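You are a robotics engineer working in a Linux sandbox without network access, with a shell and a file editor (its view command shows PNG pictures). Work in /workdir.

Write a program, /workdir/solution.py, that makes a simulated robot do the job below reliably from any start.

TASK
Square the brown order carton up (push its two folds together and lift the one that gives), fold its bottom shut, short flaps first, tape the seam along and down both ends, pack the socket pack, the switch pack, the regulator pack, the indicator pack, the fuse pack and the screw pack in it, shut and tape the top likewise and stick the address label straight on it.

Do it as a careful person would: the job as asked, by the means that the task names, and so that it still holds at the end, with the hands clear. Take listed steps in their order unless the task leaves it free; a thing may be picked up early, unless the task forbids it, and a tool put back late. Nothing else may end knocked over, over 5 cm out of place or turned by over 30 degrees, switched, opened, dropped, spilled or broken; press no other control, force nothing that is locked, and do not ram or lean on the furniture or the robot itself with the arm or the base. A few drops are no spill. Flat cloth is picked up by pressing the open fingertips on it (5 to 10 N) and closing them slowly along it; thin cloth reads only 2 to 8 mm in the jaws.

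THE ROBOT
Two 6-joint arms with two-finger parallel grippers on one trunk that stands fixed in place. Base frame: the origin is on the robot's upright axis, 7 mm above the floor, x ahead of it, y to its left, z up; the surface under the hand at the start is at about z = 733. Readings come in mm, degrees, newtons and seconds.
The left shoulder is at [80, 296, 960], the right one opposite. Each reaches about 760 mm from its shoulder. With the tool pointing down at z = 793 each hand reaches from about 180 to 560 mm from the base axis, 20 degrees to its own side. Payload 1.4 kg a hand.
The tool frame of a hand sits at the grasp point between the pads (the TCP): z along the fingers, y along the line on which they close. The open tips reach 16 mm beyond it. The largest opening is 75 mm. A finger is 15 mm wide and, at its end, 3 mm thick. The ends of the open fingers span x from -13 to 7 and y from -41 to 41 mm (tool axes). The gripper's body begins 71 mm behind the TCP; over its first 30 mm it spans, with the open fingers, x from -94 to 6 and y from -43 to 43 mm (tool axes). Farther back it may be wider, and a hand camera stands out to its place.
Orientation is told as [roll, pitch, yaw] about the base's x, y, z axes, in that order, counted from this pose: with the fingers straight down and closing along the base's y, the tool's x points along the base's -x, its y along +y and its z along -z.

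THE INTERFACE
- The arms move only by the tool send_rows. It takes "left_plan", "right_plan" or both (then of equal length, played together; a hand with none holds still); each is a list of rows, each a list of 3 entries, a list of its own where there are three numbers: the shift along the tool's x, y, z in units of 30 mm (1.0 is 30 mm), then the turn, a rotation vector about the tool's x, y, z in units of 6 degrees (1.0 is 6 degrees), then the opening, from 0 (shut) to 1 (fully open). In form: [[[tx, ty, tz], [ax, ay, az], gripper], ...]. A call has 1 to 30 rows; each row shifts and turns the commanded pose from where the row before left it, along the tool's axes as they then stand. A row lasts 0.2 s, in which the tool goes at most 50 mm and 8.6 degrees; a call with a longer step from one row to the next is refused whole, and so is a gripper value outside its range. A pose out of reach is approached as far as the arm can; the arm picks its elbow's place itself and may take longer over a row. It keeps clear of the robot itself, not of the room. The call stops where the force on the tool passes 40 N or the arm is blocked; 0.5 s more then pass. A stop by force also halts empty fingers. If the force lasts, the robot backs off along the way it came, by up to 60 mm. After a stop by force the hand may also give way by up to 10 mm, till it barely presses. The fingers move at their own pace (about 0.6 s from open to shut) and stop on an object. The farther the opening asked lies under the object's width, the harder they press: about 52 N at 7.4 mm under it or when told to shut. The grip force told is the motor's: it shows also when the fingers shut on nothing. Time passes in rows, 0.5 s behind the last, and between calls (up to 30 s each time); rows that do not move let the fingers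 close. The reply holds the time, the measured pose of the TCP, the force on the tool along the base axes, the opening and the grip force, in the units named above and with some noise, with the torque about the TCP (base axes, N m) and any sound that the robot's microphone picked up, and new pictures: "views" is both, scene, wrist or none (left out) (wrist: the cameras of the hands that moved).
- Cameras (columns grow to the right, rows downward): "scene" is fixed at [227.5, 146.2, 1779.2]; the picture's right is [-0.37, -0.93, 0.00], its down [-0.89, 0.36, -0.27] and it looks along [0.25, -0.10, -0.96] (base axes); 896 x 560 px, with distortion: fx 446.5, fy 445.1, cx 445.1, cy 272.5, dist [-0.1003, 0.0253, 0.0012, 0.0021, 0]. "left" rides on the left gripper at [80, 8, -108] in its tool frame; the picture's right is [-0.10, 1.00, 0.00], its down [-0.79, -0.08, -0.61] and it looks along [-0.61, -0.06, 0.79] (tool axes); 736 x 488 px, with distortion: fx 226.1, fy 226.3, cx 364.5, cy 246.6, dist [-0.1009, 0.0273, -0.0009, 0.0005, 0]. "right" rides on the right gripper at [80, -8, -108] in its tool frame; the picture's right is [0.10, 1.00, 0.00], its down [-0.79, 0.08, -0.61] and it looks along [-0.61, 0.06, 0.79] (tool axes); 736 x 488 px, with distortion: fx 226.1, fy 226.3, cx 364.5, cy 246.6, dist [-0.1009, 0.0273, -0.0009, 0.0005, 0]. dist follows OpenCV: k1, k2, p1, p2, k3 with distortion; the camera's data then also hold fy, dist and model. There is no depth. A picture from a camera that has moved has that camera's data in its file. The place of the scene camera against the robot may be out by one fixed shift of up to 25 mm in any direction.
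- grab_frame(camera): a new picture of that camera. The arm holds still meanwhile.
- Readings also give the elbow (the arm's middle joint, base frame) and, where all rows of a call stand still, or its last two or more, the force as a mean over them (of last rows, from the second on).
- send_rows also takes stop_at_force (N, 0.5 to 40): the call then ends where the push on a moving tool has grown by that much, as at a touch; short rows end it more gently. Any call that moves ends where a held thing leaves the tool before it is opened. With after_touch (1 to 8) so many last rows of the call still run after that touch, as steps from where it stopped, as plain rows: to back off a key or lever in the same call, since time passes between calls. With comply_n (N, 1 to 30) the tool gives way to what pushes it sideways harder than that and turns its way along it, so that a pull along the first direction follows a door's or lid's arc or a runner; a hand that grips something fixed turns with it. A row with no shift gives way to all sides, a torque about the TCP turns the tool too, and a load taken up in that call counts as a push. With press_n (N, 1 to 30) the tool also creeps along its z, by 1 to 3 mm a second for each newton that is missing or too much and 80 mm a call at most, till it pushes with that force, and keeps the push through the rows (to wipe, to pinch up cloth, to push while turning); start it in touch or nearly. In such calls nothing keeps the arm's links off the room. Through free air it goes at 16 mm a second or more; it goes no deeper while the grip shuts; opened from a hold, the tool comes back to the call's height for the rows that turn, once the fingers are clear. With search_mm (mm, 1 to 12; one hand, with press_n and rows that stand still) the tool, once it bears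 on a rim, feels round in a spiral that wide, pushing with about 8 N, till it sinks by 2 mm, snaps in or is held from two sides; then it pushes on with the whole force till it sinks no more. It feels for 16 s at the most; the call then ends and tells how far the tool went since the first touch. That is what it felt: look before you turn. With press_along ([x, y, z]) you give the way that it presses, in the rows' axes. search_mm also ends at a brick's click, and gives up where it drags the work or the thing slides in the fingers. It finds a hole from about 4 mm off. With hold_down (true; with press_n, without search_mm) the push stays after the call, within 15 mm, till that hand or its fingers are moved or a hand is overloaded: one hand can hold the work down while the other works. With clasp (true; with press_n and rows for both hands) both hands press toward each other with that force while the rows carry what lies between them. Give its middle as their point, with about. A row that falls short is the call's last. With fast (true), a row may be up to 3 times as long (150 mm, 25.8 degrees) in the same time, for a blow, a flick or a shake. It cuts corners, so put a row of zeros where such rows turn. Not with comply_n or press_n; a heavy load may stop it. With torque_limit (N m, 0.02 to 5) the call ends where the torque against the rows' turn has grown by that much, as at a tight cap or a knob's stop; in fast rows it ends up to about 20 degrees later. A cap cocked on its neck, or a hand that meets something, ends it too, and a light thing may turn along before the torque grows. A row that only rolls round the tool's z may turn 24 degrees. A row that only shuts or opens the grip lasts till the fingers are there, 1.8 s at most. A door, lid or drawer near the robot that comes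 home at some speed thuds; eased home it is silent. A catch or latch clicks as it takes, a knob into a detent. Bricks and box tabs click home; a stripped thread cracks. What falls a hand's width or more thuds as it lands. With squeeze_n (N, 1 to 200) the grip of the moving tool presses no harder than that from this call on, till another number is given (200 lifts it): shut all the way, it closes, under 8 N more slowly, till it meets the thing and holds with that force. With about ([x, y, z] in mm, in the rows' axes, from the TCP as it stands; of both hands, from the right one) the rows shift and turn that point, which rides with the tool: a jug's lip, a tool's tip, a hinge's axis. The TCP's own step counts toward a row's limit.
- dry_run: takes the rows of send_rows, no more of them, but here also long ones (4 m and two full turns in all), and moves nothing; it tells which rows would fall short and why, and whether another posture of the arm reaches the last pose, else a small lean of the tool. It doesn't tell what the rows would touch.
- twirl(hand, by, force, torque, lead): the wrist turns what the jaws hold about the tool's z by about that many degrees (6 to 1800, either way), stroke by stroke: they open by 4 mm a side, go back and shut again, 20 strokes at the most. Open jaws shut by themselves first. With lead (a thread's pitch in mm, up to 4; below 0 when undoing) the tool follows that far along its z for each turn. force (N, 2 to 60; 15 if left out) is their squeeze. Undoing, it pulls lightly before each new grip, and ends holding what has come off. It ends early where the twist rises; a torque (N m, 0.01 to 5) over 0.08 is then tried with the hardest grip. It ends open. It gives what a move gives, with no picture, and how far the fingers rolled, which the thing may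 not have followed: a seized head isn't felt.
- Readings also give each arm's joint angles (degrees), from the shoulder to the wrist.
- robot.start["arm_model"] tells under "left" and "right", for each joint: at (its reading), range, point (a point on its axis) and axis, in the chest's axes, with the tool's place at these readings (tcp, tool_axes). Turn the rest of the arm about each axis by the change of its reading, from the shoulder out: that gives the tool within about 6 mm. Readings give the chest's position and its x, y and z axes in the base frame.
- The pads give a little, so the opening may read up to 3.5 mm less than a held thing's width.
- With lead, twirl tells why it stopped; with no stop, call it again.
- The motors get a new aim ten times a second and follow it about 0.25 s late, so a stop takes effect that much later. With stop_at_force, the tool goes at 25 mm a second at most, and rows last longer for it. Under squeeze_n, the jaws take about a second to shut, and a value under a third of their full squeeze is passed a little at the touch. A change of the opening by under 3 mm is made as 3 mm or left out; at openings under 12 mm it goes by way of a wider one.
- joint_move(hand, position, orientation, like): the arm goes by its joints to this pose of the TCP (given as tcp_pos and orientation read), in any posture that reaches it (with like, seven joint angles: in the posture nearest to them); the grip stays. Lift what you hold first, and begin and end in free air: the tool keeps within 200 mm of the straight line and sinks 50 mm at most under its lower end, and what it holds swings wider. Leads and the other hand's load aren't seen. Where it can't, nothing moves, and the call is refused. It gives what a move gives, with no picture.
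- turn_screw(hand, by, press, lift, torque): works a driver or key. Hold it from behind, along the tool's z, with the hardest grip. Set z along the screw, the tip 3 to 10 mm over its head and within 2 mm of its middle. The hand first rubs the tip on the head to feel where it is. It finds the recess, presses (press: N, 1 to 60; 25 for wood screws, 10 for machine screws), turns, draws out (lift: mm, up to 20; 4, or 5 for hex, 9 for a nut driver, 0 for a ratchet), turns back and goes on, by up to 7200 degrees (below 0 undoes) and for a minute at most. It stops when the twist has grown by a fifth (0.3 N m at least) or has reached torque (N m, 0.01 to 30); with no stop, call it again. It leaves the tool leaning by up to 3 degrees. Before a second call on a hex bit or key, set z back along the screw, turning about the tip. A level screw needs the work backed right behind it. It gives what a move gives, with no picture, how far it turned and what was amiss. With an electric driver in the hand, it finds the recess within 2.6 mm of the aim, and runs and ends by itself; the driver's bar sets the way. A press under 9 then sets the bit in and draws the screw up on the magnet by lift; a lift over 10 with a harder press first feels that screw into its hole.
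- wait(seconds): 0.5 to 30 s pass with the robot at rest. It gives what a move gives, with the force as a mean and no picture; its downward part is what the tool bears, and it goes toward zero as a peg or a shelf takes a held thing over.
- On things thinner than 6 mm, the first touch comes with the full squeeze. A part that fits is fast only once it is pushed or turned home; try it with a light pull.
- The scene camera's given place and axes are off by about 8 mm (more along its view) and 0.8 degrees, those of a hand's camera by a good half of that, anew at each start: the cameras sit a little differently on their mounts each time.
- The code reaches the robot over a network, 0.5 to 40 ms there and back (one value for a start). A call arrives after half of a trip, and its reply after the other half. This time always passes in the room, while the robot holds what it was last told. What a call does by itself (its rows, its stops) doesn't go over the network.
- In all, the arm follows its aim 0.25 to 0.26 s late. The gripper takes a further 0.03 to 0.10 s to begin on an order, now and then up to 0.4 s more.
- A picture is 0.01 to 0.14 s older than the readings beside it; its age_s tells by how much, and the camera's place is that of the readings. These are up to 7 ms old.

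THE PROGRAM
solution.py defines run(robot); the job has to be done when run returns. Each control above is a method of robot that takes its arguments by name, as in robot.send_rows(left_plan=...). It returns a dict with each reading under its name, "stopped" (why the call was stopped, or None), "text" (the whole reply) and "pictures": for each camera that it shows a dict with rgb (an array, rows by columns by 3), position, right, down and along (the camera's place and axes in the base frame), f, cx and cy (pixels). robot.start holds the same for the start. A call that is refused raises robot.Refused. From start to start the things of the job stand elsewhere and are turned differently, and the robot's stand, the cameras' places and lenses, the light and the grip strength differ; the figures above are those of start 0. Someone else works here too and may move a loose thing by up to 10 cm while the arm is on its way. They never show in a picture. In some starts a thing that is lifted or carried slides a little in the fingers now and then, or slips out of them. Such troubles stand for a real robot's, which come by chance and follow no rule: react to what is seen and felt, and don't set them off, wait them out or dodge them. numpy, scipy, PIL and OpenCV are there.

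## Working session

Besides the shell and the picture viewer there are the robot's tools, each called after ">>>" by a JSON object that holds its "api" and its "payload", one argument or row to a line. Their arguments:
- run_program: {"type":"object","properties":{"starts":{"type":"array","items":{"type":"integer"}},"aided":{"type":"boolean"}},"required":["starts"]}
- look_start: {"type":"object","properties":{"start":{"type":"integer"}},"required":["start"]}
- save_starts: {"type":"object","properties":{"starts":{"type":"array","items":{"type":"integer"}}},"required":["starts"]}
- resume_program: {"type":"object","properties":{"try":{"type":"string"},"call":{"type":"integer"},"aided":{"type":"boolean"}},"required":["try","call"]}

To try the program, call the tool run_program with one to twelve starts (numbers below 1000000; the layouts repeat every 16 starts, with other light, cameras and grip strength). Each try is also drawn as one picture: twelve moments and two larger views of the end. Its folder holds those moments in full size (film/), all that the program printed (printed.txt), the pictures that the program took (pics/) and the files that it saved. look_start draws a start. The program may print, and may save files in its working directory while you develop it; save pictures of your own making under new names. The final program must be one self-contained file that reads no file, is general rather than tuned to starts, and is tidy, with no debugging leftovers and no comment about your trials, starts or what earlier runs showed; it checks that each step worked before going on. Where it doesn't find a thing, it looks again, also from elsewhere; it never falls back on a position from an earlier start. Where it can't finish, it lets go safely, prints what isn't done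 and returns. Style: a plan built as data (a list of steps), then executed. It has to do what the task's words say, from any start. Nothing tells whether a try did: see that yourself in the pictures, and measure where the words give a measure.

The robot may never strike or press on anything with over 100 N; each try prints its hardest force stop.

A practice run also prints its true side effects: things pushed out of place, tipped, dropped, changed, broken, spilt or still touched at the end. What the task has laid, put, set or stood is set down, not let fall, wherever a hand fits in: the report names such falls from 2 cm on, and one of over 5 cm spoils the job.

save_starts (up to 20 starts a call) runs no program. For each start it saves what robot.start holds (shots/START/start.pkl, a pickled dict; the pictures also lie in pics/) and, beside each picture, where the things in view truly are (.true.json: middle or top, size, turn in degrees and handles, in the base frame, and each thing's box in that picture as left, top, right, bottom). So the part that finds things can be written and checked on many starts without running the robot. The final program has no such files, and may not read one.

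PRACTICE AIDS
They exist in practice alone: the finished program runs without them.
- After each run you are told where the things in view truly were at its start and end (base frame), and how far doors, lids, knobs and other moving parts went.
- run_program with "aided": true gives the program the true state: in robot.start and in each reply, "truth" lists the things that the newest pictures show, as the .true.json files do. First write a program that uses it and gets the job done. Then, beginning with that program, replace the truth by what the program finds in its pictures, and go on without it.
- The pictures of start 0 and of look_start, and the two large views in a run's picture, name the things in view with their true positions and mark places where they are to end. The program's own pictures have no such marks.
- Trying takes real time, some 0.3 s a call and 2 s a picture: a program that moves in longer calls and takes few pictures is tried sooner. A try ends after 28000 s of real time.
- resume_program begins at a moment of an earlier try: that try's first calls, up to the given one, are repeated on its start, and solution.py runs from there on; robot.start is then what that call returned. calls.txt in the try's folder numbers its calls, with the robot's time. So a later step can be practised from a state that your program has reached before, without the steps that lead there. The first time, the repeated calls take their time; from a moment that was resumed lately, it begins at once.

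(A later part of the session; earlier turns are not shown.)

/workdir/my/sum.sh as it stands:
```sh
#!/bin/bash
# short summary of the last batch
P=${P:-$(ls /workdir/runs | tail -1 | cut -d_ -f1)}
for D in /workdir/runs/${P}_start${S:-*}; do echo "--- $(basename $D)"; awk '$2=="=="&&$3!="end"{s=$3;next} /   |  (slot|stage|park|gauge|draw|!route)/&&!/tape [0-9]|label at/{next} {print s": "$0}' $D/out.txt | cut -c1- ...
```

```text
truly, at the start (base frame, mm): brown order carton middle [393.0, 168.0, 751.0], turned -67.0 degrees; socket pack middle [450.0, 486.0, 771.0], turned -56.0 degrees; brown order carton inside top [349.0, 149.0, 827.0], turned -67.0 degrees; switch pack middle [317.0, 369.0, 771.0], turned -98.0 degrees; regulator pack middle [627.0, 375.0, 770.0], turned -23.0 degrees; indicator pack middle [718.0, 209.0, 763.0], turned 36.0 degrees; fuse pack middle [604.0, 243.0, 765.0], turned -67.0 degrees; screw pack middle [532.0, 324.0, 764.0], turned 2.0 degrees; address label middle [369.0, -438.0, 824.0], turned -90.0 degrees; brown order carton back bottom flap middle [368.0, -6.0, 760.0], turned to 0.0 degrees (shut 90.0, open 0.0); brown order carton front bottom flap middle [309.0, 132.0, 751.0], turned to 0.0 degrees (shut 90.0, open 0.0); brown order carton left bottom flap middle [298.0, 165.0, 757.0], turned to 0.0 degrees (shut 90.0, open 0.0); brown order carton back wall middle [452.0, 30.0, 760.0], turned to 178.0 degrees (shut 90.0, open 0.0); brown order carton left wall middle [379.0, 200.0, 757.0], turned to 2.0 degrees (shut 90.0, open 0.0); brown order carton left top flap middle [459.0, 235.0, 757.0], turned to 0.0 degrees (shut 90.0, open 0.0); brown order carton front top flap middle [476.0, 204.0, 751.0], turned to 0.0 degrees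 (shut 90.0, open 0.0)
truly, at the end (base frame, mm): brown order carton middle [488.0, 0.0, 804.0], turned -97.0 degrees; address label middle [439.0, 7.0, 859.0], turned -8.0 degrees; label feeder middle [395.0, -439.0, 786.0], turned -90.0 degrees; red tape gun middle [411.0, -265.0, 778.0], turned -13.0 degrees; brown order carton left top flap middle [422.0, 79.0, 852.0], turned to 92.1 degrees (shut 90.0, open 0.0); brown order carton left wall middle [425.0, 117.0, 804.0], turned to 87.4 degrees (shut 90.0, open 0.0); brown order carton right top flap middle [401.0, -67.0, 852.0], turned to 91.4 degrees (shut 90.0, open 0.0); brown order carton right wall middle [397.0, -105.0, 804.0], turned to 87.4 degrees (shut 90.0, open 0.0); brown order carton back top flap middle [373.0, 8.0, 857.0], turned to 90.2 degrees (shut 90.0, open 0.0); brown order carton front top flap middle [450.0, 5.0, 857.0], turned to 90.2 degrees (shut 90.0, open 0.0); brown order carton back wall middle [335.0, 12.0, 804.0], turned to 92.6 degrees (shut 90.0, open 0.0)
truly, parts that move: brown order carton back bottom flap turns from 90 (shut) to 0 (open) degrees: 0 at the start, 0 to 90.4 on the way, 90 at the end; brown order carton front bottom flap turns from 90 (shut) to 0 (open) degrees: 0 at the start, 0 to 90.4 on the way, 90 at the end; brown order carton left bottom flap turns from 90 (shut) to 0 (open) degrees: 0 at the start, 0 to 152.9 on the way, 89.7 at the end; brown order carton back wall turns from 90 (shut) to 0 (open) degrees: 178 at the start, 45 to 178 on the way, 92.6 at the end; brown order carton left wall turns from 90 (shut) to 0 (open) degrees: 2 at the start, 2 to 135 on the way, 87.4 at the end; brown order carton left top flap turns from 90 (shut) to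 0 (open) degrees: 0 at the start, -1 to 152.1 on the way, 92.1 at the end; brown order carton front top flap turns from 90 (shut) to 0 (open) degrees: 0 at the start, 0 to 90.4 on the way, 90.2 at the end; brown order carton right bottom flap turns from 90 (shut) to 0 (open) degrees: -0 at the start, -0 to 150.2 on the way, 89.7 at the end

start 123: the program ran to its end; ended at 1377 s after 567 calls; force stops 0; side effects: none; picture: runs/093_start123/film.png
truly, at the start (base frame, mm): brown order carton middle [533.0, 242.0, 749.0], turned -89.0 degrees; socket pack middle [505.0, 566.0, 769.0], turned -94.0 degrees; brown order carton inside top [486.0, 242.0, 826.0], turned -89.0 degrees; switch pack middle [380.0, 609.0, 769.0], turned 8.0 degrees; regulator pack middle [670.0, 584.0, 768.0], turned 17.0 degrees; indicator pack middle [365.0, 399.0, 761.0], turned -156.0 degrees; fuse pack middle [399.0, 498.0, 763.0], turned 171.0 degrees; screw pack middle [717.0, 488.0, 762.0], turned -83.0 degrees; address label middle [726.0, -303.0, 823.0], turned -110.0 degrees; brown order carton back bottom flap middle [443.0, 92.0, 758.0], turned to 0.0 degrees (shut 90.0, open 0.0); brown order carton right bottom flap middle [447.0, 57.0, 752.0], turned to -0.0 degrees (shut 90.0, open 0.0); brown order carton back wall middle [534.0, 93.0, 758.0], turned to 178.0 degrees (shut 90.0, open 0.0); brown order carton front bottom flap middle [442.0, 242.0, 749.0], turned to 0.0 degrees (shut 90.0, open 0.0); brown order carton left bottom flap middle [445.0, 277.0, 756.0], turned to 0.0 degrees (shut 90.0, open 0.0); brown order carton left wall middle [533.0, 278.0, 756.0], turned to 2.0 degrees (shut 90.0, open 0.0); brown order carton back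 top flap middle [626.0, 93.0, 758.0], turned to 0.0 degrees (shut 90.0, open 0.0)
truly, at the end (base frame, mm): brown order carton middle [534.0, 82.0, 802.0], turned -92.0 degrees; address label middle [482.0, 79.0, 857.0], turned -2.0 degrees; brown order carton left top flap middle [462.0, 155.0, 851.0], turned to 91.6 degrees (shut 90.0, open 0.0); brown order carton left wall middle [462.0, 194.0, 802.0], turned to 87.4 degrees (shut 90.0, open 0.0); brown order carton back top flap middle [419.0, 80.0, 855.0], turned to 90.2 degrees (shut 90.0, open 0.0); brown order carton front top flap middle [496.0, 84.0, 855.0], turned to 90.3 degrees (shut 90.0, open 0.0); brown order carton back wall middle [381.0, 82.0, 802.0], turned to 92.6 degrees (shut 90.0, open 0.0); brown order carton right top flap middle [453.0, 8.0, 850.0], turned to 92.0 degrees (shut 90.0, open 0.0); brown order carton right wall middle [453.0, -30.0, 802.0], turned to 87.4 degrees (shut 90.0, open 0.0); red tape gun middle [610.0, -116.0, 776.0], turned 19.0 degrees; label feeder middle [751.0, -312.0, 785.0], turned -110.0 degrees
truly, parts that move: brown order carton back bottom flap turns from 90 (shut) to 0 (open) degrees: 0 at the start, 0 to 90.4 on the way, 90 at the end; brown order carton right bottom flap turns from 90 (shut) to 0 (open) degrees: -0 at the start, -0 to 150.6 on the way, 89.7 at the end; brown order carton back wall turns from 90 (shut) to 0 (open) degrees: 178 at the start, 45 to 178 on the way, 92.6 at the end; brown order carton front bottom flap turns from 90 (shut) to 0 (open) degrees: 0 at the start, 0 to 90.4 on the way, 90 at the end; brown order carton left bottom flap turns from 90 (shut) to 0 (open) degrees: 0 at the start, 0 to 151.4 on the way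, 89.7 at the end; brown order carton left wall turns from 90 (shut) to 0 (open) degrees: 2 at the start, 2 to 135 on the way, 87.4 at the end; brown order carton back top flap turns from 90 (shut) to 0 (open) degrees: 0 at the start, 0 to 90.4 on the way, 90.2 at the end; brown order carton left top flap turns from 90 (shut) to 0 (open) degrees: 0 at the start, -1.5 to 151.1 on the way, 91.6 at the end

start 124: the program ran to its end; ended at 1353 s after 556 calls; force stops 0; side effects: none; picture: runs/093_start124/film.png
truly, at the start (base frame, mm): brown order carton middle [356.0, 48.0, 746.0], turned -82.0 degrees; socket pack middle [352.0, 236.0, 766.0], turned 82.0 degrees; brown order carton inside top [310.0, 41.0, 823.0], turned -82.0 degrees; switch pack middle [345.0, 477.0, 766.0], turned -52.0 degrees; regulator pack middle [481.0, 269.0, 765.0], turned -144.0 degrees; indicator pack middle [505.0, 407.0, 758.0], turned 131.0 degrees; fuse pack middle [632.0, 131.0, 760.0], turned -121.0 degrees; screw pack middle [595.0, 282.0, 759.0], turned 53.0 degrees; address label middle [628.0, -435.0, 819.0], turned -87.0 degrees; brown order carton back bottom flap middle [286.0, -113.0, 755.0], turned to 0.0 degrees (shut 90.0, open 0.0); brown order carton front bottom flap middle [266.0, 35.0, 746.0], turned to 0.0 degrees (shut 90.0, open 0.0); brown order carton left bottom flap middle [265.0, 71.0, 753.0], turned to 0.0 degrees (shut 90.0, open 0.0); brown order carton back wall middle [377.0, -101.0, 755.0], turned to 178.0 degrees (shut 90.0, open 0.0); brown order carton left wall middle [352.0, 83.0, 753.0], turned to 2.0 degrees (shut 90.0, open 0.0); brown order carton back top flap middle [467.0, -88.0, 755.0], turned to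 0.0 degrees (shut 90.0, open 0.0); brown order carton front top flap middle [447.0, 60.0, 746.0], turned to 0.0 degrees (shut 90.0, open 0.0)
truly, at the end (base frame, mm): brown order carton middle [482.0, 4.0, 799.0], turned -94.0 degrees; address label middle [433.0, 7.0, 854.0], turned -4.0 degrees; red tape gun middle [494.0, -255.0, 773.0], turned -5.0 degrees; brown order carton left top flap middle [413.0, 80.0, 848.0], turned to 91.1 degrees (shut 90.0, open 0.0); brown order carton left wall middle [414.0, 118.0, 799.0], turned to 87.4 degrees (shut 90.0, open 0.0); brown order carton right top flap middle [398.0, -67.0, 848.0], turned to 91.2 degrees (shut 90.0, open 0.0); brown order carton right wall middle [397.0, -105.0, 799.0], turned to 87.4 degrees (shut 90.0, open 0.0); label feeder middle [653.0, -433.0, 782.0], turned -87.0 degrees; brown order carton back top flap middle [367.0, 7.0, 852.0], turned to 90.2 degrees (shut 90.0, open 0.0); brown order carton front top flap middle [444.0, 7.0, 852.0], turned to 90.3 degrees (shut 90.0, open 0.0); brown order carton back wall middle [329.0, 9.0, 799.0], turned to 92.6 degrees (shut 90.0, open 0.0)
truly, parts that move: brown order carton back bottom flap turns from 90 (shut) to 0 (open) degrees: 0 at the start, 0 to 90.4 on the way, 90 at the end; brown order carton front bottom flap turns from 90 (shut) to 0 (open) degrees: 0 at the start, 0 to 90.4 on the way, 90 at the end; brown order carton left bottom flap turns from 90 (shut) to 0 (open) degrees: 0 at the start, 0 to 150.9 on the way, 89.7 at the end; brown order carton back wall turns from 90 (shut) to 0 (open) degrees: 178 at the start, 45 to 178 on the way, 92.6 at the end; brown order carton left wall turns from 90 (shut) to 0 (open) degrees: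 2 at the start, 2 to 135 on the way, 87.4 at the end; brown order carton back top flap turns from 90 (shut) to 0 (open) degrees: 0 at the start, 0 to 90.3 on the way, 90.2 at the end; brown order carton front top flap turns from 90 (shut) to 0 (open) degrees: 0 at the start, -0.1 to 90.4 on the way, 90.3 at the end; brown order carton left top flap turns from 90 (shut) to 0 (open) degrees: 0 at the start, -1.5 to 150.4 on the way, 91.1 at the end

start 125: the program ran to its end; ended at 1394 s after 586 calls; force stops 0; side effects: none; picture: runs/093_start125/film.png
truly, at the start (base frame, mm): brown order carton middle [488.0, 120.0, 746.0], turned -68.0 degrees; socket pack middle [436.0, 344.0, 766.0], turned -138.0 degrees; brown order carton inside top [445.0, 102.0, 823.0], turned -68.0 degrees; switch pack middle [364.0, 438.0, 766.0], turned -46.0 degrees; regulator pack middle [443.0, 534.0, 765.0], turned 169.0 degrees; indicator pack middle [466.0, 441.0, 758.0], turned -59.0 degrees; fuse pack middle [709.0, 97.0, 760.0], turned 106.0 degrees; screw pack middle [559.0, 454.0, 759.0], turned 176.0 degrees; address label middle [536.0, -347.0, 819.0], turned -81.0 degrees; brown order carton front bottom flap middle [404.0, 86.0, 746.0], turned to 0.0 degrees (shut 90.0, open 0.0); brown order carton left bottom flap middle [394.0, 120.0, 752.0], turned to 0.0 degrees (shut 90.0, open 0.0); brown order carton back bottom flap middle [459.0, -53.0, 755.0], turned to 0.0 degrees (shut 90.0, open 0.0); brown order carton left wall middle [475.0, 152.0, 752.0], turned to 2.0 degrees (shut 90.0, open 0.0); brown order carton back wall middle [544.0, -20.0, 755.0], turned to 178.0 degrees (shut 90.0, open 0.0); brown order carton left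 top flap middle [557.0, 185.0, 752.0], turned to 0.0 degrees (shut 90.0, open 0.0); brown order carton front top flap middle [573.0, 154.0, 746.0], turned to 0.0 degrees (shut 90.0, open 0.0)
truly, at the end (base frame, mm): brown order carton middle [485.0, 16.0, 799.0], turned -94.0 degrees; address label middle [434.0, 20.0, 854.0], turned -4.0 degrees; label feeder middle [561.0, -343.0, 782.0], turned -81.0 degrees; brown order carton left top flap middle [415.0, 92.0, 848.0], turned to 90.0 degrees (shut 90.0, open 0.0); brown order carton left wall middle [416.0, 130.0, 799.0], turned to 87.4 degrees (shut 90.0, open 0.0); brown order carton right top flap middle [401.0, -54.0, 847.0], turned to 91.4 degrees (shut 90.0, open 0.0); brown order carton right wall middle [399.0, -93.0, 799.0], turned to 87.4 degrees (shut 90.0, open 0.0); red tape gun middle [555.0, -183.0, 773.0], turned 3.0 degrees; brown order carton back top flap middle [369.0, 19.0, 852.0], turned to 90.2 degrees (shut 90.0, open 0.0); brown order carton front top flap middle [447.0, 19.0, 852.0], turned to 90.3 degrees (shut 90.0, open 0.0); brown order carton back wall middle [331.0, 21.0, 799.0], turned to 92.6 degrees (shut 90.0, open 0.0)
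truly, parts that move: brown order carton front bottom flap turns from 90 (shut) to 0 (open) degrees: 0 at the start, 0 to 90.4 on the way, 90 at the end; brown order carton left bottom flap turns from 90 (shut) to 0 (open) degrees: 0 at the start, 0 to 151.5 on the way, 89.7 at the end; brown order carton back bottom flap turns from 90 (shut) to 0 (open) degrees: 0 at the start, 0 to 90.4 on the way, 90 at the end; brown order carton left wall turns from 90 (shut) to 0 (open) degrees: 2 at the start, 2 to 135 on the way, 87.4 at the end; brown order carton back wall turns from 90 (shut) to 0 (open) degrees: 178 at the start, 45 to 178 on the way, 92.6 at the end; brown order carton left top flap turns from 90 (shut) to 0 (open) degrees: 0 at the start, -1.5 to 147.3 on the way, 90 at the end; brown order carton front top flap turns from 90 (shut) to 0 (open) degrees: 0 at the start, 0 to 90.3 on the way, 90.3 at the end; brown order carton right bottom flap turns from 90 (shut) to 0 (open) degrees: -0 at the start, -0 to 152.2 on the way, 89.7 at the end

start 126: the program ran to its end; ended at 364 s after 167 calls; force stops 0; side effects: none; picture: runs/093_start126/film.png
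truly, at the start (base frame, mm): brown order carton middle [449.0, 106.0, 746.0], turned -86.0 degrees; socket pack middle [414.0, 280.0, 766.0], turned -98.0 degrees; brown order carton inside top [402.0, 102.0, 822.0], turned -86.0 degrees; switch pack middle [490.0, 369.0, 766.0], turned -117.0 degrees; regulator pack middle [629.0, 290.0, 765.0], turned -155.0 degrees; indicator pack middle [432.0, 571.0, 758.0], turned -173.0 degrees; fuse pack middle [601.0, 383.0, 760.0], turned -119.0 degrees; screw pack middle [749.0, 438.0, 759.0], turned 49.0 degrees; address label middle [509.0, -388.0, 819.0], turned -107.0 degrees; brown order carton back bottom flap middle [369.0, -50.0, 755.0], turned to 0.0 degrees (shut 90.0, open 0.0); brown order carton front bottom flap middle [358.0, 99.0, 746.0], turned to 0.0 degrees (shut 90.0, open 0.0); brown order carton left bottom flap middle [359.0, 134.0, 752.0], turned to 0.0 degrees (shut 90.0, open 0.0); brown order carton back wall middle [460.0, -44.0, 755.0], turned to 178.0 degrees (shut 90.0, open 0.0); brown order carton left wall middle [447.0, 141.0, 752.0], turned to 2.0 degrees (shut 90.0, open 0.0); brown order carton left top flap middle [534.0, 147.0, 752.0], turned to 0.0 degrees (shut 90.0, open 0.0); brown order carton back top flap middle [551.0, -37.0, 755.0], turned to 0.0 degrees (shut 90.0, open 0.0)
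truly, at the end (base frame, mm): brown order carton middle [437.0, 88.0, 746.0], turned -90.0 degrees; socket pack middle [531.0, 482.0, 775.0], turned -69.0 degrees; brown order carton inside top [390.0, 88.0, 822.0], turned -90.0 degrees; switch pack middle [463.0, 427.0, 766.0], turned -162.0 degrees; regulator pack middle [629.0, 290.0, 765.0], turned -155.0 degrees; indicator pack middle [432.0, 571.0, 758.0], turned -173.0 degrees; fuse pack middle [601.0, 383.0, 760.0], turned -119.0 degrees; screw pack middle [749.0, 438.0, 759.0], turned 49.0 degrees; address label middle [509.0, -388.0, 819.0], turned -107.0 degrees; label feeder middle [533.0, -395.0, 781.0], turned -107.0 degrees
truly, parts that move: brown order carton back bottom flap turns from 90 (shut) to 0 (open) degrees: 0 at the start, 0 to 0 on the way, 0 at the end; brown order carton front bottom flap turns from 90 (shut) to 0 (open) degrees: 0 at the start, 0 to 0 on the way, 0 at the end; brown order carton left bottom flap turns from 90 (shut) to 0 (open) degrees: 0 at the start, 0 to 0 on the way, 0 at the end; brown order carton back wall turns from 90 (shut) to 0 (open) degrees: 178 at the start, 178 to 178 on the way, 178 at the end; brown order carton left wall turns from 90 (shut) to 0 (open) degrees: 2 at the start, 2 to 2 on the way, 2 at the end; brown order carton left top flap turns from 90 (shut) to 0 (open) degrees: 0 at the start, 0 to 0 on the way, 0 at the end; brown order carton back top flap turns from 90 (shut) to 0 (open) degrees: 0 at the start, 0 to 0 on the way, 0 at the end; brown order carton front top flap turns from 90 (shut) to 0 (open) degrees: 0 at the start, 0 to 0 on the way, 0 at the end

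start 127: the program ran to its end; ended at 1343 s after 557 calls; force stops 0; side effects: none; picture: runs/093_start127/film.png
truly, at the start (base frame, mm): brown order carton middle [382.0, 189.0, 744.0], turned -46.0 degrees; socket pack middle [372.0, 440.0, 764.0], turned -16.0 degrees; brown order carton inside top [348.0, 156.0, 821.0], turned -46.0 degrees; switch pack middle [262.0, 466.0, 764.0], turned 74.0 degrees; regulator pack middle [414.0, 578.0, 763.0], turned -13.0 degrees; indicator pack middle [479.0, 477.0, 756.0], turned 143.0 degrees; fuse pack middle [529.0, 336.0, 758.0], turned 17.0 degrees; screw pack middle [584.0, 464.0, 757.0], turned 50.0 degrees; address label middle [469.0, -323.0, 817.0], turned -95.0 degrees; brown order carton front bottom flap middle [317.0, 125.0, 744.0], turned to 0.0 degrees (shut 90.0, open 0.0); brown order carton left bottom flap middle [295.0, 153.0, 750.0], turned to 0.0 degrees (shut 90.0, open 0.0); brown order carton back bottom flap middle [421.0, 18.0, 753.0], turned to 0.0 degrees (shut 90.0, open 0.0); brown order carton left wall middle [357.0, 214.0, 750.0], turned to 2.0 degrees (shut 90.0, open 0.0); brown order carton back wall middle [487.0, 82.0, 753.0], turned to 178.0 degrees (shut 90.0, open 0.0); brown order carton left top flap middle [420.0, 275.0, 750.0], turned to 0.0 degrees (shut 90.0, open 0.0); brown order carton front top flap middle [447.0, 253.0, 744.0], turned to 0.0 degrees (shut 90.0, open 0.0)
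truly, at the end (base frame, mm): brown order carton middle [502.0, 131.0, 797.0], turned -91.0 degrees; address label middle [451.0, 135.0, 852.0], turned -1.0 degrees; brown order carton left top flap middle [428.0, 202.0, 846.0], turned to 90.9 degrees (shut 90.0, open 0.0); brown order carton left wall middle [427.0, 241.0, 797.0], turned to 87.4 degrees (shut 90.0, open 0.0); label feeder middle [495.0, -325.0, 780.0], turned -95.0 degrees; brown order carton back top flap middle [387.0, 126.0, 850.0], turned to 90.2 degrees (shut 90.0, open 0.0); brown order carton front top flap middle [464.0, 131.0, 850.0], turned to 90.2 degrees (shut 90.0, open 0.0); brown order carton back wall middle [348.0, 127.0, 797.0], turned to 92.6 degrees (shut 90.0, open 0.0); brown order carton right top flap middle [422.0, 55.0, 845.0], turned to 91.8 degrees (shut 90.0, open 0.0); brown order carton right wall middle [423.0, 17.0, 797.0], turned to 87.4 degrees (shut 90.0, open 0.0); red tape gun middle [529.0, -101.0, 771.0], turned 18.0 degrees
truly, parts that move: brown order carton front bottom flap turns from 90 (shut) to 0 (open) degrees: 0 at the start, 0 to 90.4 on the way, 90 at the end; brown order carton left bottom flap turns from 90 (shut) to 0 (open) degrees: 0 at the start, 0 to 153.8 on the way, 89.7 at the end; brown order carton back bottom flap turns from 90 (shut) to 0 (open) degrees: 0 at the start, 0 to 90.3 on the way, 90 at the end; brown order carton left wall turns from 90 (shut) to 0 (open) degrees: 2 at the start, 2 to 135 on the way, 87.4 at the end; brown order carton back wall turns from 90 (shut) to 0 (open) degrees: 178 at the start, 45 to 178 on the way, 92.6 at the end; brown order carton left top flap turns from 90 (shut) to 0 (open) degrees: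 0 at the start, -1.5 to 150 on the way, 90.9 at the end; brown order carton front top flap turns from 90 (shut) to 0 (open) degrees: 0 at the start, 0 to 90.3 on the way, 90.2 at the end; brown order carton back top flap turns from 90 (shut) to 0 (open) degrees: 0 at the start, 0 to 90.4 on the way, 90.2 at the end
```

```bash
cd /workdir; N=34 bash my/sum.sh | grep -v "label at\|tape 3 1[12] 3 True\|== end"
```

```text
--- 093_start112
--- 093_start113
4: 149 bring the packs within reach: the screw pack is out of reach
4: 206 bring the packs within reach: the screw pack is out of reach
4: 263 bring the packs within reach: the screw pack is out of reach
4: 320 bring the packs within reach: the screw pack is out of reach
4: 377 bring the packs within reach: the screw pack is out of reach
4: 434 bring the packs within reach: the screw pack is out of reach
4: 434 FAILED
--- 093_start114
17: 314 pack the regulator pack: the left hand is held up
--- 093_start115
15: 285 pack the socket pack: a pose was out of reach
16: 321 pack the switch pack: stopped in row 4 (left hand): the held thing left the tool; the commanded pose is now the measured o
24: 471 fold the long top flaps: a finger slid off its flap
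--- 093_start117
1: 35 move the tape gun aside: stopped in row 10 (right hand): the held thing left the tool; the commanded pose is now the measure
--- 093_start119
15: 267 pack the socket pack: the socket pack lies elsewhere now
--- 093_start120
2: 44 move the packs aside: the screw pack lies elsewhere now
--- 093_start123
--- 093_start124
--- 093_start125
15: 265 pack the socket pack: the jaws closed to 0 mm on the socket pack
20: 373 pack the screw pack: stopped in row 5 (left hand): the held thing left the tool; the commanded pose is now the measured on
--- 093_start126
2: 44 move the packs aside: the jaws closed to 0 mm on the socket pack
2: 67 move the packs aside: there is no free place for the socket pack
4: 102 bring the packs within reach: there is no free place for the socket pack
4: 115 bring the packs within reach: there is no free place for the socket pack
4: 128 bring the packs within reach: there is no free place for the socket pack
4: 141 bring the packs within reach: there is no free place for the socket pack
4: 154 bring the packs within reach: there is no free place for the socket pack
4: 167 bring the packs within reach: there is no free place for the socket pack
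4: 167 FAILED
--- 093_start127
18: 310 pack the indicator pack: the indicator pack lies elsewhere now
```

```bash
cd /workdir && cat src/f_things.py
```

```text
# ---------------------------------------------------------------- taking things and setting them down

def hover(way):
    return way.but(38 * EZ - 30 * way.R[:, 2], grip=min(75, way.grip + 36))


def grasp_ease(job, hand, grasp, x, scene):
    way = grasp.on(*job.world.pose(x)).but(grip=min(75, grasp.grip + 20))
    ease = job.ease(hand, [way, hover(way)], scene)
    return ease if ease < 0 else min(ease, job.ease(hand, [way.but(8 * EZ)], scene, 0))


def usable(job, hand, thing, grasps, *places, least=5):
    """Those grasps that suit the thing where it lies and at these places, the easy ones first."""
    scene = job.scene(thing)
    eases = [min(grasp_ease(job, hand, grasp, x, scene) for x in (thing.x, *places)) for grasp in grasps]
    return [grasps[i] for i in sorted(range(len(grasps)), key=lambda i: -min(eases[i], 12)) if eases[i] >= least]


def holds(arm, width):
    return -5 < arm.width - width < 4.5


def reseat(thing):
    """Tells the arm where the weight and the bulk of what it holds now are."""
    seat, (weight, middle) = thing.seat(), thing.weight
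    thing.holder.load = weight, (middle - seat.p) @ seat.R
    thing.holder.cargo = np.column_stack([(thing.bulk[:, :3] - seat.p) @ seat.R, thing.bulk[:, 3]])


def part_with(thing):
    """Notes that the thing is out of the hand, about where the hand had it."""
    origin, axes = thing.pose()
    thing.holder.unload()
    thing.holder, thing.x = None, vec(*origin[:2], bearing(axes[:, 0]))


def take(job, hand, thing, grasp, squeeze):
    arm = job.arm[hand]
    job.approach(thing, **{hand: hover(grasp.on(*thing.pose()))})
    way = grasp.on(*thing.pose())
    job.move(14, **{hand: [hover(way).but(-20 * EZ), way.but(grip=min(75, way.grip + 20))]})
    job.jaws(hand, 0, 6, squeeze_n=squeeze)
    miss = arm.point() - way.point  #DEV
    if not holds(arm, grasp.grip):
        raise Trouble(f"the jaws closed to {arm.width:.0f} mm on the {thing.name}")
    thing.holder, thing.grasp, thing.source, thing.x = arm, grasp, thing.x, np.zeros(3)
    reseat(thing)
    job.move(14, **{hand: hover(way).but(grip=0)})
    print('   took', thing.name, 'miss', miss, 'width', arm.width, terr(thing, now()))  #DEV
    check_hold(thing)


def check_hold(thing):
    if not holds(thing.holder, thing.grasp.grip):
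        raise Trouble(f"the {thing.name} has slipped")


def gauge_seat(job, thing, views):
    """Measures how the thing sits between the jaws."""
    before = thing.x.copy()
    fit = refine(thing, views, job.world.things, (14, 8, 4, 3), vec(6, 6, 5))
    note(job.world, thing, before, fit)  #DEV
    if fit < .15:
        thing.x = before
    reseat(thing)
    if abs(thing.x).max() > 10:
        raise Trouble(f"the {thing.name} has slid in the jaws")


def release(job, thing, play):
    """Opens the jaws by so much."""
    arm = thing.holder
    check_hold(thing)
    part_with(thing)
    job.jaws(arm.hand, 0, 1)
    job.jaws(arm.hand, min(75, thing.grasp.grip + play), squeeze_n=200)


def carry(job, hand, goal):
    """Low and level, so that what may slip has not far to fall; or else by any free way."""
    arm, other, scene = job.arm[hand], job.other(hand), job.scene()
    for up in (0, 30, 45):
        ways = [arm.goal.toward(goal, t).but(up * EZ) for t in np.linspace(0, 1, 21)]
        if all(arm.slack(way) > 1 and min(scene.room(spheres), apart(spheres, other.balls(other.goal)) - 20) > 15
               for way in ways for spheres in [arm.balls(way)]):
            return job.move(22, 4.5, **{hand: [ways[0], ways[-1], goal]})
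    return job.travel(**{hand: goal})


def put(job, thing, x):
    hand, way = thing.holder.hand, thing.seat().but(grip=0).on(*job.world.pose(x))
    carry(job, hand, hover(way).but(grip=0))
    job.move(12, **{hand: [way.but(30 * EZ), way.but(4 * EZ), way.but(EZ), way.but(-2 * EZ)]})
    print('   down', job.arm[hand].point() - way.point, terr(thing, now()))  #DEV
    if norm(job.arm[hand].point() - way.point) > 45:
        raise Trouble(f"the {thing.name} does not come down")
    release(job, thing, 20)
    job.move(20, **{hand: hover(way).but(grip=None)})


def berths(job, hand, thing, turns, room):
    """Free places for the thing within the hand's reach: first those with that much room around them."""
    world = job.world
    gap, inside = gaps([*work_zone(job), *world.solids(thing)]), gaps(world.brinks())
    outline = np.vstack([np.linspace(solid[0], np.roll(solid[0], 1, 0), 4).reshape(-1, 3) for _, solid in thing.build()])
    places = []
    for azimuth, turn in itertools.product(SIDE[hand] * np.arange(-24, 80, 3), turns):
        middles, axes = shoulder(hand) + np.arange(220, 530, 12)[:, None] * heading(azimuth), rot(EZ, azimuth + turn)
        free = np.minimum(gap(middles[:, None] + outline @ axes.T).min(1), inside(middles + axes @ thing.weight[1]) - 25)
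        places += [(-min(had, room), -k, abs(azimuth), *middle[:2], azimuth + turn)
                   for k, (middle, had) in enumerate(zip(middles, free)) if had >= 8]
    return [vec(*place[3:]) for place in sorted(places)]


def berth(job, hand, thing, grasps, later, turns, room):
    """One of the grasps, and a free place to take the thing to, at which one of the later grasps suits."""
    scene = job.scene(thing)
    for x in berths(job, hand, thing, turns, room):
        if any(grasp_ease(job, hand, grasp, x, scene) >= 11 for grasp in later):
            for grasp in grasps[:4]:
                if grasp_ease(job, hand, grasp, x, scene) >= 9:
                    return grasp, x
    raise Trouble(f"there is no free place for the {thing.name}")


def in_the_way(job, thing):
    return gaps(work_zone(job))(thing.corners()).min() < 2


# ---------------------------------------------------------------- the tape gun

# To carry the gun, the hand's camera is on the side of the handle's end; to tape, on that of the roll.
CARRYING = [Way(vec(along, 0, 24), aim(0, pitch), grip=20) for pitch, along in ((90, 30), (78, 32), (66, 35), (55, 38))]
TAPING = [Way(vec(35, 0, 24), aim(180, 105), grip=20)]


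def park_gun(job):
    """Leaves the gun beside the work, turned so that the hand can take it for taping."""
    gun = job.world.gun
    if not in_the_way(job, gun) and usable(job, "right", gun, TAPING):
        return
    grasp, x = berth(job, "right", gun, usable(job, "right", gun, CARRYING + TAPING, least=2), TAPING,
                     range(72, 289, 12), 30)
    print('  park', x)  #DEV
    take_gun(job, grasp)
    put(job, gun, x)
    job.find(gun, job.views("right"))


def take_gun(job, grasp):
    gun = job.world.gun
    try:
        take(job, "right", gun, grasp, 200)
    finally:
        if job.gun_home is None and gun.holder:
            job.gun_home = gun.source


def return_gun(job):
    gun = job.world.gun
    if not usable(job, "right", gun, CARRYING + TAPING, job.gun_home, least=0):
        grasp, x = berth(job, "right", gun, usable(job, "right", gun, CARRYING + TAPING, least=2), CARRYING[2:3],
                         (90, -90, 78, -78), 30)
        take_gun(job, grasp)
        put(job, gun, x)
    for grasp in usable(job, "right", gun, CARRYING + TAPING, job.gun_home, least=0)[:1]:
        take_gun(job, grasp)
        put(job, gun, job.gun_home)
        job.find(gun, job.views("right"))
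    if norm((gun.x - job.gun_home)[:2]) > 20 or abs(wrap(gun.x[2] - job.gun_home[2])) > 10:
        raise Trouble("the tape gun is not back in its place")


# ---------------------------------------------------------------- the packs

PACK_SQUEEZE = 14
# Where each pack is set down in the carton (across, along, over the table); and the fingers' pitch, lean and place on it.
# All stay out of the arcs through which the short flaps are over-bent. Those on the far side lie crosswise.
SLOTS = {"socket pack": (32, 31, 5, 96, 15, -9), "switch pack": (32, -19, 5, 77, 15, -2),
         "regulator pack": (-27, 10, 5, 89, -8, -8), "indicator pack": (-28, -59, 7, 58, -11, 5),
         "fuse pack": (35, 1, 49, 89, 16, -3), "screw pack": (-24, 2, 47, 88, -4, -5)}
# The hand just fits the carton's length: where along it the hand's middle has to be, and how far behind the TCP that is.
HAND_MIDDLE = 5, 100


def pack_grasps(pack, pitches, azimuths=(90, -90), skews=(0,), back=-5, depth=26):
    x, y, z = size_of(pack)
    return [Way(max(9, z - depth) * EZ - back * heading(azimuth), aim(azimuth + skew, pitch), TIP, x if azimuth % 180 else y)
            for skew in skews for pitch in pitches for azimuth in azimuths]


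def stands(pack):
    return size_of(pack) != PACKS[pack.name][1]


def next_grasps(pack):
    """The grasps for packing a pack or, if it stands on a narrow face, for laying it down."""
    if stands(pack):
        return pack_grasps(pack, [36], (0, 180), back=-3, depth=size_of(pack)[2] / 2)
    across, _, _, pitch, _, back = SLOTS[pack.name]
    return pack_grasps(pack, [pitch], (0, 180) if across > 0 else (90, -90), back=back, depth=12)


def lay_down(job, pack, grasp):
    """Gives a standing pack a quarter turn about the line on which the jaws close."""
    standing, pack.build = pack.build, pack_builds(pack.name)[0]
    _, length, height = size_of(pack)
    turned = pack_grasps(pack, [126], [0 if grasp.grip == length else 90], back=0, depth=height / 2 + 3)
    try:
        turned, x = berth(job, "left", pack, turned, pack_grasps(pack, [85], (0, 90, 180, -90)), (-90, 90, 0, 180), 28)
    finally:
        pack.build = standing
    take(job, "left", pack, grasp, PACK_SQUEEZE)
    pack.build, pack.grasp = pack_builds(pack.name)[0], turned
    reseat(pack)
    put(job, pack, x)


def draw_in(job, pack, push):
    """Pulls a pack that is out of easy reach nearer, with a finger's pad on its top."""
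    (*sides, height), (middle, axes), corners = size_of(pack), pack.pose(), pack.corners()
    gap = gaps([*job.world.solids(pack), *job.world.brinks()])
    line = (middle - shoulder("left")) * (1, 1, 0)
    beside = 1 / max(abs(unit(line) @ axes)[:2] / (vec(*sides) / 2 + 6))
    pulls = [far * heading(bearing(-line) + turn) for far in (30, 50, 70, 90, 110) for turn in range(-90, 91, 15)]
    pulls = [pull for pull in pulls if gap(corners + pull).min() >= 12
             and gap(corners + np.linspace(pull / 4, pull, 6)[:, None]).min() >= 4]
    if not pulls:
        raise Trouble(f"the {pack.name} is hemmed in")
    pull = min(pulls, key=lambda pull: max(400, norm(line + pull)) - min(30, gap(corners + pull).min()))

    def stroke(pitch, roll):
        """Flat fingers bear with a pad only when they are open, the lower one beside the pack."""
        R, (c, s) = aim(bearing(line), pitch, roll), cs(pitch)
        grip = (height - 6) / c if pitch < 50 else 0
        spot = middle + (height + 2) * EZ + ((grip * s - beside) * unit(line) if grip else 6 * unit(pull))
        top = Way(spot, R, TIP + np.sign(R[2, 1]) * grip / 2 * EY, grip)
        drag = push * (unit(pull) / 3 - EZ)
        return [top.but(40 * EZ - 30 * unit(line)), top.but(10 * EZ), top, top.but(force=-push * EZ),
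                top.but(pull / 8, force=drag), top.but(pull, force=drag), top.but(pull), top.but(pull + 45 * EZ)]

    options = [(80, 0), *itertools.product((75, 60, 50, 44, 38, 32), (90, -90))]
    job.approach(pack, left=job.easiest("left", stroke, options)[0].but(grip=75))
    ways = job.easiest("left", stroke, options)
    job.travel(left=ways[0])
    job.move(10, left=ways[1:])
    pack.x[:2] += pull[:2]
    job.jaws("left", 75)
    job.find(pack, job.views("left"))


def ready(job, pack):
    """Sees to it that the pack lies beside the work, where the hand can take it for packing."""
    for tries in range(7):
        suiting = [] if in_the_way(job, pack) else usable(job, "left", pack, next_grasps(pack))
        if suiting and not stands(pack):
            return
        grasps = usable(job, "left", pack, pack_grasps(pack, (85, 70, 58, 48, 100, 112), (90, -90, 0, 180))
                        + pack_grasps(pack, (70, 58, 48), skews=(12, -12)))
        if suiting:
            print('  !lay down', pack.name, pack.x, size_of(pack))  #DEV
            lay_down(job, pack, suiting[0])
        elif grasps:
            grasp, x = berth(job, "left", pack, grasps, next_grasps(pack), (-90, 90, 0, 180), 28)
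            print('  stage', pack.name, pack.x, x)  #DEV
            take(job, "left", pack, grasp, PACK_SQUEEZE)
            put(job, pack, x)
        else:
            print('  draw', pack.name, pack.x)  #DEV
            draw_in(job, pack, 3.5 + .7 * tries)
    raise Trouble(f"the {pack.name} is out of reach")


def gather_packs(job, only_in_the_way):
    for pack in sorted(job.world.things[3:], key=lambda pack: norm(pack.pose()[0] - shoulder("left"))):
        if in_the_way(job, pack) or not only_in_the_way:
            ready(job, pack)


def shows(pack, view, spots):
    colour = PACKS[pack.name][0]
    return lookup(view.mask["pale" if colour == "white" else colour], view.project(spots))


def lies_inside(job, pack, view):
    """Whether a good patch of the pack's colour shows in the carton."""
    origin, axes = job.world.carton.pose()
    chart = shows(pack, view, origin + patch(66, 100, SLOTS[pack.name][2] + size_of(pack)[2]) @ axes.T)
    share = cv2.blur(chart, (41, 41), borderType=cv2.BORDER_CONSTANT).max()
    print('   inside %.2f' % share)  #DEV
    return share > .3


def off_middle(job, pack, view):
    """How far from the middle of the carton's length the pack lies."""
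    (origin, axes), (across, _, height, *_) = job.world.carton.pose(), SLOTS[pack.name]
    spots = patch(18, 100, height + size_of(pack)[2] / 2) + 1.2 * across * EX
    rows = spots[shows(pack, view, origin + spots @ axes.T).mean(1) > .25, 0, 1]
    return np.median(rows) + 2 if len(rows) > 20 else 0


def in_carton(job, across, along, z, lean, grip=0):
    """A pose for the fingertips that keeps the gripper's body and camera between the short flaps."""
    pitch = min(bearing((HAND_MIDDLE[0] - along, 110)), np.interp(z, (40, 60, 120, 150), (95, 101, 101, 80)))
    return Way(vec(across, along, z), rot(EY, -lean) @ aim(-90, pitch), TIP, grip).on(*job.world.carton.pose())


def lower_in(job, pack):
    """Takes the pack and sets it down in the carton; if the hand catches on a flap, it tries a little aside."""
    carton = job.world.carton
    across, along, height, pitch, lean, _ = SLOTS[pack.name]
    place_carton(job, packing_place(job), 30, 10)
    ready(job, pack)
    grasp = usable(job, "left", pack, next_grasps(pack))[0]
    take(job, "left", pack, grasp, PACK_SQUEEZE)

    def way(up, aside=0, share=1.0, shy=along < 0 < across):
        tilt = 14 + share * (lean - 14)
        origin = vec(18 + share * (across - 18), along - 15 * shy, height + grasp.grip / 2 * abs(cs(tilt)[1]) + up)
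        held = pack.seat().but(grip=0).on(NOTHING, rot(EZ, 90 - bearing(grasp.R[:, 0])))
        body = held.p - HAND_MIDDLE[1] * held.R[:, 2]
        swing = bearing((body[2], origin[1] + body[1] - HAND_MIDDLE[0] - aside)) if share else min(0, 80 - pitch)
        return held.on(origin, rot(EY, -tilt) @ rot(EX, swing)).on(*carton.pose())

    gauge_seat(job, pack, job.approach(carton, left=way(205 - height, share=0),
                                       right=job.gaze("right", carton.pose()[0] - 150 * EY)))
    job.move(12, left=way(190 - height, share=0))
    for aside in (0, 7, -7):
        above = way(60 - height / 4, aside)
        job.move(12, left=[way(115 - height, aside, .55), above, way(9, aside)])
        print('   near', aside, (job.left.point() - job.left.goal.point) @ carton.pose()[1], round(job.ease('left', [job.left.goal], job.scene())), job.left.q_goal, 'pitch', round(math.degrees(math.acos(-job.left.goal.R[:, 2] @ carton.pose()[1][:, 1]))))  #DEV
        if job.left.point()[2] - job.left.goal.point[2] < 10 or aside < 0:
            break
        job.move(12, left=above)
    job.move(8, left=[way(4, aside, shy=False), way(-1, aside, shy=False).but(force=-1.5 * EZ)])
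    print('   down', (job.left.point() - job.left.goal.point) @ carton.pose()[1], terr(pack, now()))  #DEV
    release(job, pack, 5)
    job.move(12, left=above.but(grip=None))


def nudge(job, pack):
    """Pushes a pack against the far wall, which leaves room for the fingers beside it."""
    (_, length, height), (_, along, floor, *_, back) = PACKS[pack.name][1], SLOTS[pack.name]
    end, push = WIDE - BOARD - length - 6, .8 * job.world.carton.pose()[1][:, 0]
    job.jaws("left", 0)
    job.move(8, left=[in_carton(job, across, along + back, floor + height + up, lean).but(force=pushing * push)
                      for across, up, lean, pushing in
                      ((-20, 16, 2, 0), (-20, -14, 2, 0), (end, -14, 5, 1), (end - 5, -10, 5, 0), (end, 25, 7, 0))])


def centre(job, pack, off):
    """Pushes a pack of the upper layer back to the middle of the carton's length, out of the short flaps' way."""
    size, (across, _, floor, _, lean, _) = PACKS[pack.name][1], SLOTS[pack.name]
    end, clear = size[across < 0] / 2 + 4, abs(off) + 13
    job.jaws("left", 0)
    job.move(8, left=[in_carton(job, .9 * across, np.sign(off) * (end + away), floor + size[2] + up, lean / 2)
                      for away, up in ((0, 35), (clear, 12), (clear, -14), (0, -14), (8, -10), (8, 35))])


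def stow(job, name):
    world = job.world
    pack = next(pack for pack in world.packs if pack.name == name)
    across, along, floor, *_, back = SLOTS[name]

    def way_out():
        return [in_carton(job, 8, along + back, 150, 9, 40), in_carton(job, 18, along + back, 225, 14, 40)]

    if gaps([world.carton.corners()])(pack.pose()[0]) > 0:
        lower_in(job, pack)
    else:
        job.travel(left=way_out()[1])
        job.move(16, left=way_out()[0])
    if across > 0:
        nudge(job, pack)
    for pushes in range(3):
        job.move(16, left=way_out())
        view, = job.views("left")
        if not lies_inside(job, pack, view):
            raise Trouble(f"the {name} is not in the carton")
        off = off_middle(job, pack, view)
        print('   off', off)  #DEV
        if floor < 40 or pushes == 2 or not 7 < abs(off) < 45:
            break
        job.move(16, left=way_out()[0])
        centre(job, pack, off)
    world.things.remove(pack)
```

```bash
cd /workdir && grep -v "== end" runs/093_start113/out.txt | head -40 | cut -c1-200; echo; grep -n "screw\|draw\|ease" runs/093_start113/trace.txt | head -50 | cut -c1-200
```

```text
0 == 0 survey the table t0 real 0
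29   gauge [-1 2 0 5] corner [290 615 -0] station [425 10 0] [-0 -0 0] [2 0 1] [-0 -2 -0] [-1 0 -0] [-1 -1 -0] [0 0 -1] [0 1 1] [1 2 0] [0 -0 -0]
29 == 1 move the tape gun aside t48 real 386
29   park [436 -605 213]
34    took tape gun miss [-0 -0 -0] width 21.8 held err [-0 1 2]
37    down [1 -5 2] held err [-1 4 0]
41 == 2 move the packs aside t103 real 423
41   stage socket pack [332 185 50] [513 502 -66]
46    took socket pack miss [-1 -0 -1] width 60.9 held err [-2 -0 -1]
48    down [2 0 0] held err [-0 0 0]
51   stage switch pack [492 297 15] [445 448 21]
56    took switch pack miss [-2 0 -2] width 60.9 held err [-1 -1 -2]
58    down [-0 0 1] held err [-1 -0 -2]
61 == 3 slide the flat carton to the middle t146 real 457
68    see carton [438 83 -1 2] d [13 3 -1] 0.82 err [0 -1 -0] lw2
68 == 4 bring the packs within reach t166 real 470
68   stage indicator pack [609 269 5] [580 300 90]
73    took indicator pack miss [-1 -1 -2] width 47.8 held err [2 1 -2]
75    down [3 1 3] held err [1 -2 -3]
78   stage fuse pack [697 337 -7] [416 531 -57]
83    took fuse pack miss [-0 0 2] width 59.2 held err [2 1 2]
85    down [-1 1 1] held err [3 -0 1]
88   draw regulator pack [671 71 -63]
94   stage regulator pack [631 166 -62] [360 433 24]
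99    took regulator pack miss [3 0 2] width 49.0 held err [2 4 2]
101    down [-2 -0 -0] held err [1 4 -0]
104   draw screw pack [687 -24 55]
110    see screw [689 -20 55] d [59 -88 -1] 0.51 err [5 -0 1] 
110   draw screw pack [689 -20 55]
116    see screw [687 -18 54] d [60 -88 -0] 0.53 err [4 0 -0] 
116   draw screw pack [687 -18 54]
122    see screw [686 -15 53] d [61 -88 -0] 0.52 err [5 -0 0] 
122   draw screw pack [686 -15 53]
128    see screw [685 -15 53] d [62 -89 -0] 0.49 err [4 0 -0] 
128   draw screw pack [685 -15 53]
135    see screw [685 -13 53] d [62 -88 0] 0.50 err [5 0 0] 
135   draw screw pack [685 -13 53]
142    see screw [684 -13 53] d [61 -90 -0] 0.52 err [4 -1 -0] 
142   draw screw pack [684 -13 53]
149    see screw [685 -12 53] d [63 -91 -0] 0.50 err [4 1 -0] 

30:88   draw regulator pack [671 71 -63]
37:104   draw screw pack [687 -24 55]
38:106    see screw [690 -25 55] d [2 -1 0] 0.61 err [3 -1 0] 
39:110    see screw [689 -20 55] d [59 -88 -1] 0.51 err [5 -0 1] 
40:110   draw screw pack [689 -20 55]
41:112    see screw [687 -22 54] d [-2 -2 -0] 0.61 err [3 -2 0] 
42:116    see screw [687 -18 54] d [60 -88 -0] 0.53 err [4 0 -0] 
43:116   draw screw pack [687 -18 54]
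44:118    see screw [685 -20 53] d [-2 -2 -0] 0.60 err [2 -2 -1] 
45:122    see screw [686 -15 53] d [61 -88 -0] 0.52 err [5 -0 0] 
46:122   draw screw pack [686 -15 53]
47:124    see screw [684 -17 53] d [-2 -2 -0] 0.61 err [3 -2 -0] 
48:128    see screw [685 -15 53] d [62 -89 -0] 0.49 err [4 0 -0] 
49:128   draw screw pack [685 -15 53]
50:130    see screw [683 -17 53] d [-2 -2 0] 0.61 err [3 -2 -0] 
51:135    see screw [685 -13 53] d [62 -88 0] 0.50 err [5 0 0] 
52:135   draw screw pack [685 -13 53]
53:137    see screw [683 -15 53] d [-2 -2 -0] 0.61 err [3 -2 -0] 
54:142    see screw [684 -13 53] d [61 -90 -0] 0.52 err [4 -1 -0] 
55:142   draw screw pack [684 -13 53]
56:144    see screw [683 -14 53] d [-1 -1 0] 0.60 err [3 -2 0] 
57:149    see screw [685 -12 53] d [63 -91 -0] 0.50 err [4 1 -0] 
58:149 bring the packs within reach: the screw pack is out of reach
67:161    see screw [681 -12 52] d [-4 0 -1] 0.66 err [0 1 -1] 
68:161   draw screw pack [681 -12 52]
69:163    see screw [683 -15 53] d [2 -3 1] 0.61 err [2 -2 -0] 
70:167    see screw [681 -8 52] d [59 -85 -1] 0.50 err [5 1 1] 
71:167   draw screw pack [681 -8 52]
72:169    see screw [679 -10 52] d [-2 -2 0] 0.61 err [2 -2 1] 
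73:173    see screw [678 -4 51] d [59 -86 -1] 0.52 err [4 -0 0] 
74:173   draw screw pack [678 -4 51]
75:175    see screw [677 -6 51] d [-1 -1 -0] 0.59 err [3 -2 0] 
76:179    see screw [677 -2 51] d [61 -88 0] 0.52 err [4 0 0] 
77:179   draw screw pack [677 -2 51]
78:181    see screw [676 -4 51] d [-1 -2 -0] 0.60 err [4 -2 0] 
79:185    see screw [677 -1 51] d [62 -89 -0] 0.52 err [5 1 1] 
80:185   draw screw pack [677 -1 51]
81:187    see screw [676 -3 51] d [-2 -2 0] 0.59 err [3 -1 1] 
82:192    see screw [678 -1 51] d [63 -89 0] 0.52 err [4 1 1] 
83:192   draw screw pack [678 -1 51]
84:194    see screw [677 -3 51] d [-1 -2 -0] 0.60 err [3 -1 1] 
85:199    see screw [679 -3 51] d [64 -91 -0] 0.51 err [5 0 1] 
86:199   draw screw pack [679 -3 51]
87:201    see screw [678 -5 51] d [-2 -1 0] 0.61 err [3 -1 1] 
88:206    see screw [682 -4 51] d [66 -91 -0] 0.52 err [4 -0 -0] 
89:206 bring the packs within reach: the screw pack is out of reach
98:218    see screw [677 -4 50] d [-5 0 -0] 0.77 err [-1 0 -1] 
99:218   draw screw pack [677 -4 50]
100:220    see screw [680 -6 51] d [3 -3 0] 0.61 err [2 -2 -0] 
101:224    see screw [679 -1 50] d [61 -86 -1] 0.52 err [5 0 0] 
```

```bash
cd /workdir && head -60 runs/093_start126/trace.txt | cut -c1-220
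```

```text
0 == 0 survey the table t0 real 0
29   gauge [1 1 -0 2] corner [372 759 -5] station [425 10 0] [-0 -1 0] [1 -1 0] [-0 -3 0] [-0 0 0] [-0 1 0] [0 1 1] [-1 1 -1] [1 -0 1] [0 0 1]
29 == 1 move the tape gun aside t49 real 366
29   park [393 -371 252]
31    see tape [482 -229 1] d [2 1 0] 0.41 err [3 1 0] 
34    took tape gun miss [-0 1 5] width 21.8 held err [3 1 6]
36    down [-3 -1 4] held err [5 3 4]
40    see tape [392 -367 -109] d [3 4 -1] 0.40 err [3 -2 -0] 
40 == 2 move the packs aside t101 real 400
40   stage socket pack [415 282 82] [523 478 -69]
42    see socket [416 282 82] d [1 1 0] 0.71 err [1 1 0] 
44 move the packs aside: the jaws closed to 0 mm on the socket pack
57    see carton [449 106 4 2] d [-1 -1 -0] 0.79 err [-1 -2 0] 
57    see tape [390 -372 -108] d [-3 -5 1] 0.67  
57    see label [510 -390 -17] d [0 -0 -0] 0.82 err [-0 -3 0] 
57    see socket [443 286 -6] d [27 4 -88] 0.80 err [-0 1 -90] STANDS (44, 50, 62)
57    see switch [490 372 64] d [-1 1 0] 0.79 err [-1 1 1] 
57    see regulator [630 291 25] d [-0 -1 -1] 0.75 err [0 0 -0] 
57    see indicator [432 574 5] d [-0 0 -1] 0.76 err [-1 1 -2] 
57    see fuse [603 385 62] d [0 1 0] 0.71 err [1 1 1] 
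57    see screw [750 440 49] d [-0 0 -0] 0.88 err [-0 1 0] 
57   stage socket pack [443 286 -6] [534 482 21]
59    see socket [444 287 -6] d [1 1 -0] 0.70 err [1 2 -90] STANDS (44, 50, 62)
62    took socket pack miss [-3 -2 -2] width 43.2 held err [-0 -2 -11]
64    down [-2 1 -0] held err [0 -1 -10]
67   !lay down socket pack [533 483 21] (44, 50, 62)
67 move the packs aside: there is no free place for the socket pack
80    see carton [449 106 4 2] d [-0 0 0] 0.80 err [-1 -2 0] 
80    see tape [390 -372 -108] d [-0 -0 0] 0.67  
80    see label [510 -390 -17] d [0 0 -0] 0.84 err [-0 -3 0] 
80    see socket [531 485 21] d [-1 2 0] 0.81 err [-1 2 -90] STANDS (44, 50, 62)
80    see switch [490 372 63] d [0 0 -1] 0.83 err [-1 1 0] 
80    see regulator [630 291 24] d [-1 -0 -1] 0.80 err [-1 -0 -1] 
80    see indicator [432 574 4] d [-0 0 -0] 0.75 err [-1 1 -3] 
80    see fuse [603 385 61] d [-0 -0 -1] 0.74 err [1 0 -0] 
80    see screw [750 440 50] d [-0 -0 0] 0.89 err [-0 1 1] 
80   stage switch pack [490 372 63] [463 431 18]
82    see switch [492 372 63] d [2 0 0] 0.69 err [1 2 1] 
85    took switch pack miss [0 -1 -0] width 60.9 held err [-2 -0 0]
87    down [-0 -0 -1] held err [-0 2 -1]
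90 == 3 slide the flat carton to the middle t215 real 490
92    see carton [449 105 4 2] d [0 -1 -0] 0.81 err [-1 -2 -0] lw2
97    see carton [440 91 1 2] d [15 11 1] 0.78 err [-1 -1 -0] lw2
102    see carton [437 88 -0 2] d [12 8 -0] 0.78 err [-1 -2 -0] lw2
102 == 4 bring the packs within reach t245 real 512
102   !lay down socket pack [531 485 21] (44, 50, 62)
102 bring the packs within reach: there is no free place for the socket pack
115    see carton [437 89 0 3] d [-0 1 0] 0.77 err [-1 -1 0] 
115    see tape [390 -372 -108] d [0 -0 0] 0.67  
115    see label [510 -390 -17] d [-0 -0 -0] 0.85 err [-0 -4 0] 
115    see socket [531 486 22] d [0 1 1] 0.79 err [-1 2 -89] STANDS (44, 50, 62)
115    see switch [463 430 18] d [-1 -0 -0] 0.76 err [-1 2 -0] 
115    see regulator [630 292 26] d [0 1 2] 0.75 err [-0 1 1] 
115    see indicator [432 574 4] d [-0 0 -0] 0.75 err [-1 2 -3] 
115    see fuse [603 386 63] d [-0 1 2] 0.71 err [1 2 2] 
115    see screw [750 440 49] d [0 0 -0] 0.85 err [0 1 0] 
115   !lay down socket pack [531 486 22] (44, 50, 62)
115 bring the packs within reach: there is no free place for the socket pack
128    see carton [437 88 -0 2] d [-0 -1 -0] 0.79 err [-1 -1 -0] 
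128    see tape [390 -372 -108] d [-0 0 -0] 0.65  
```

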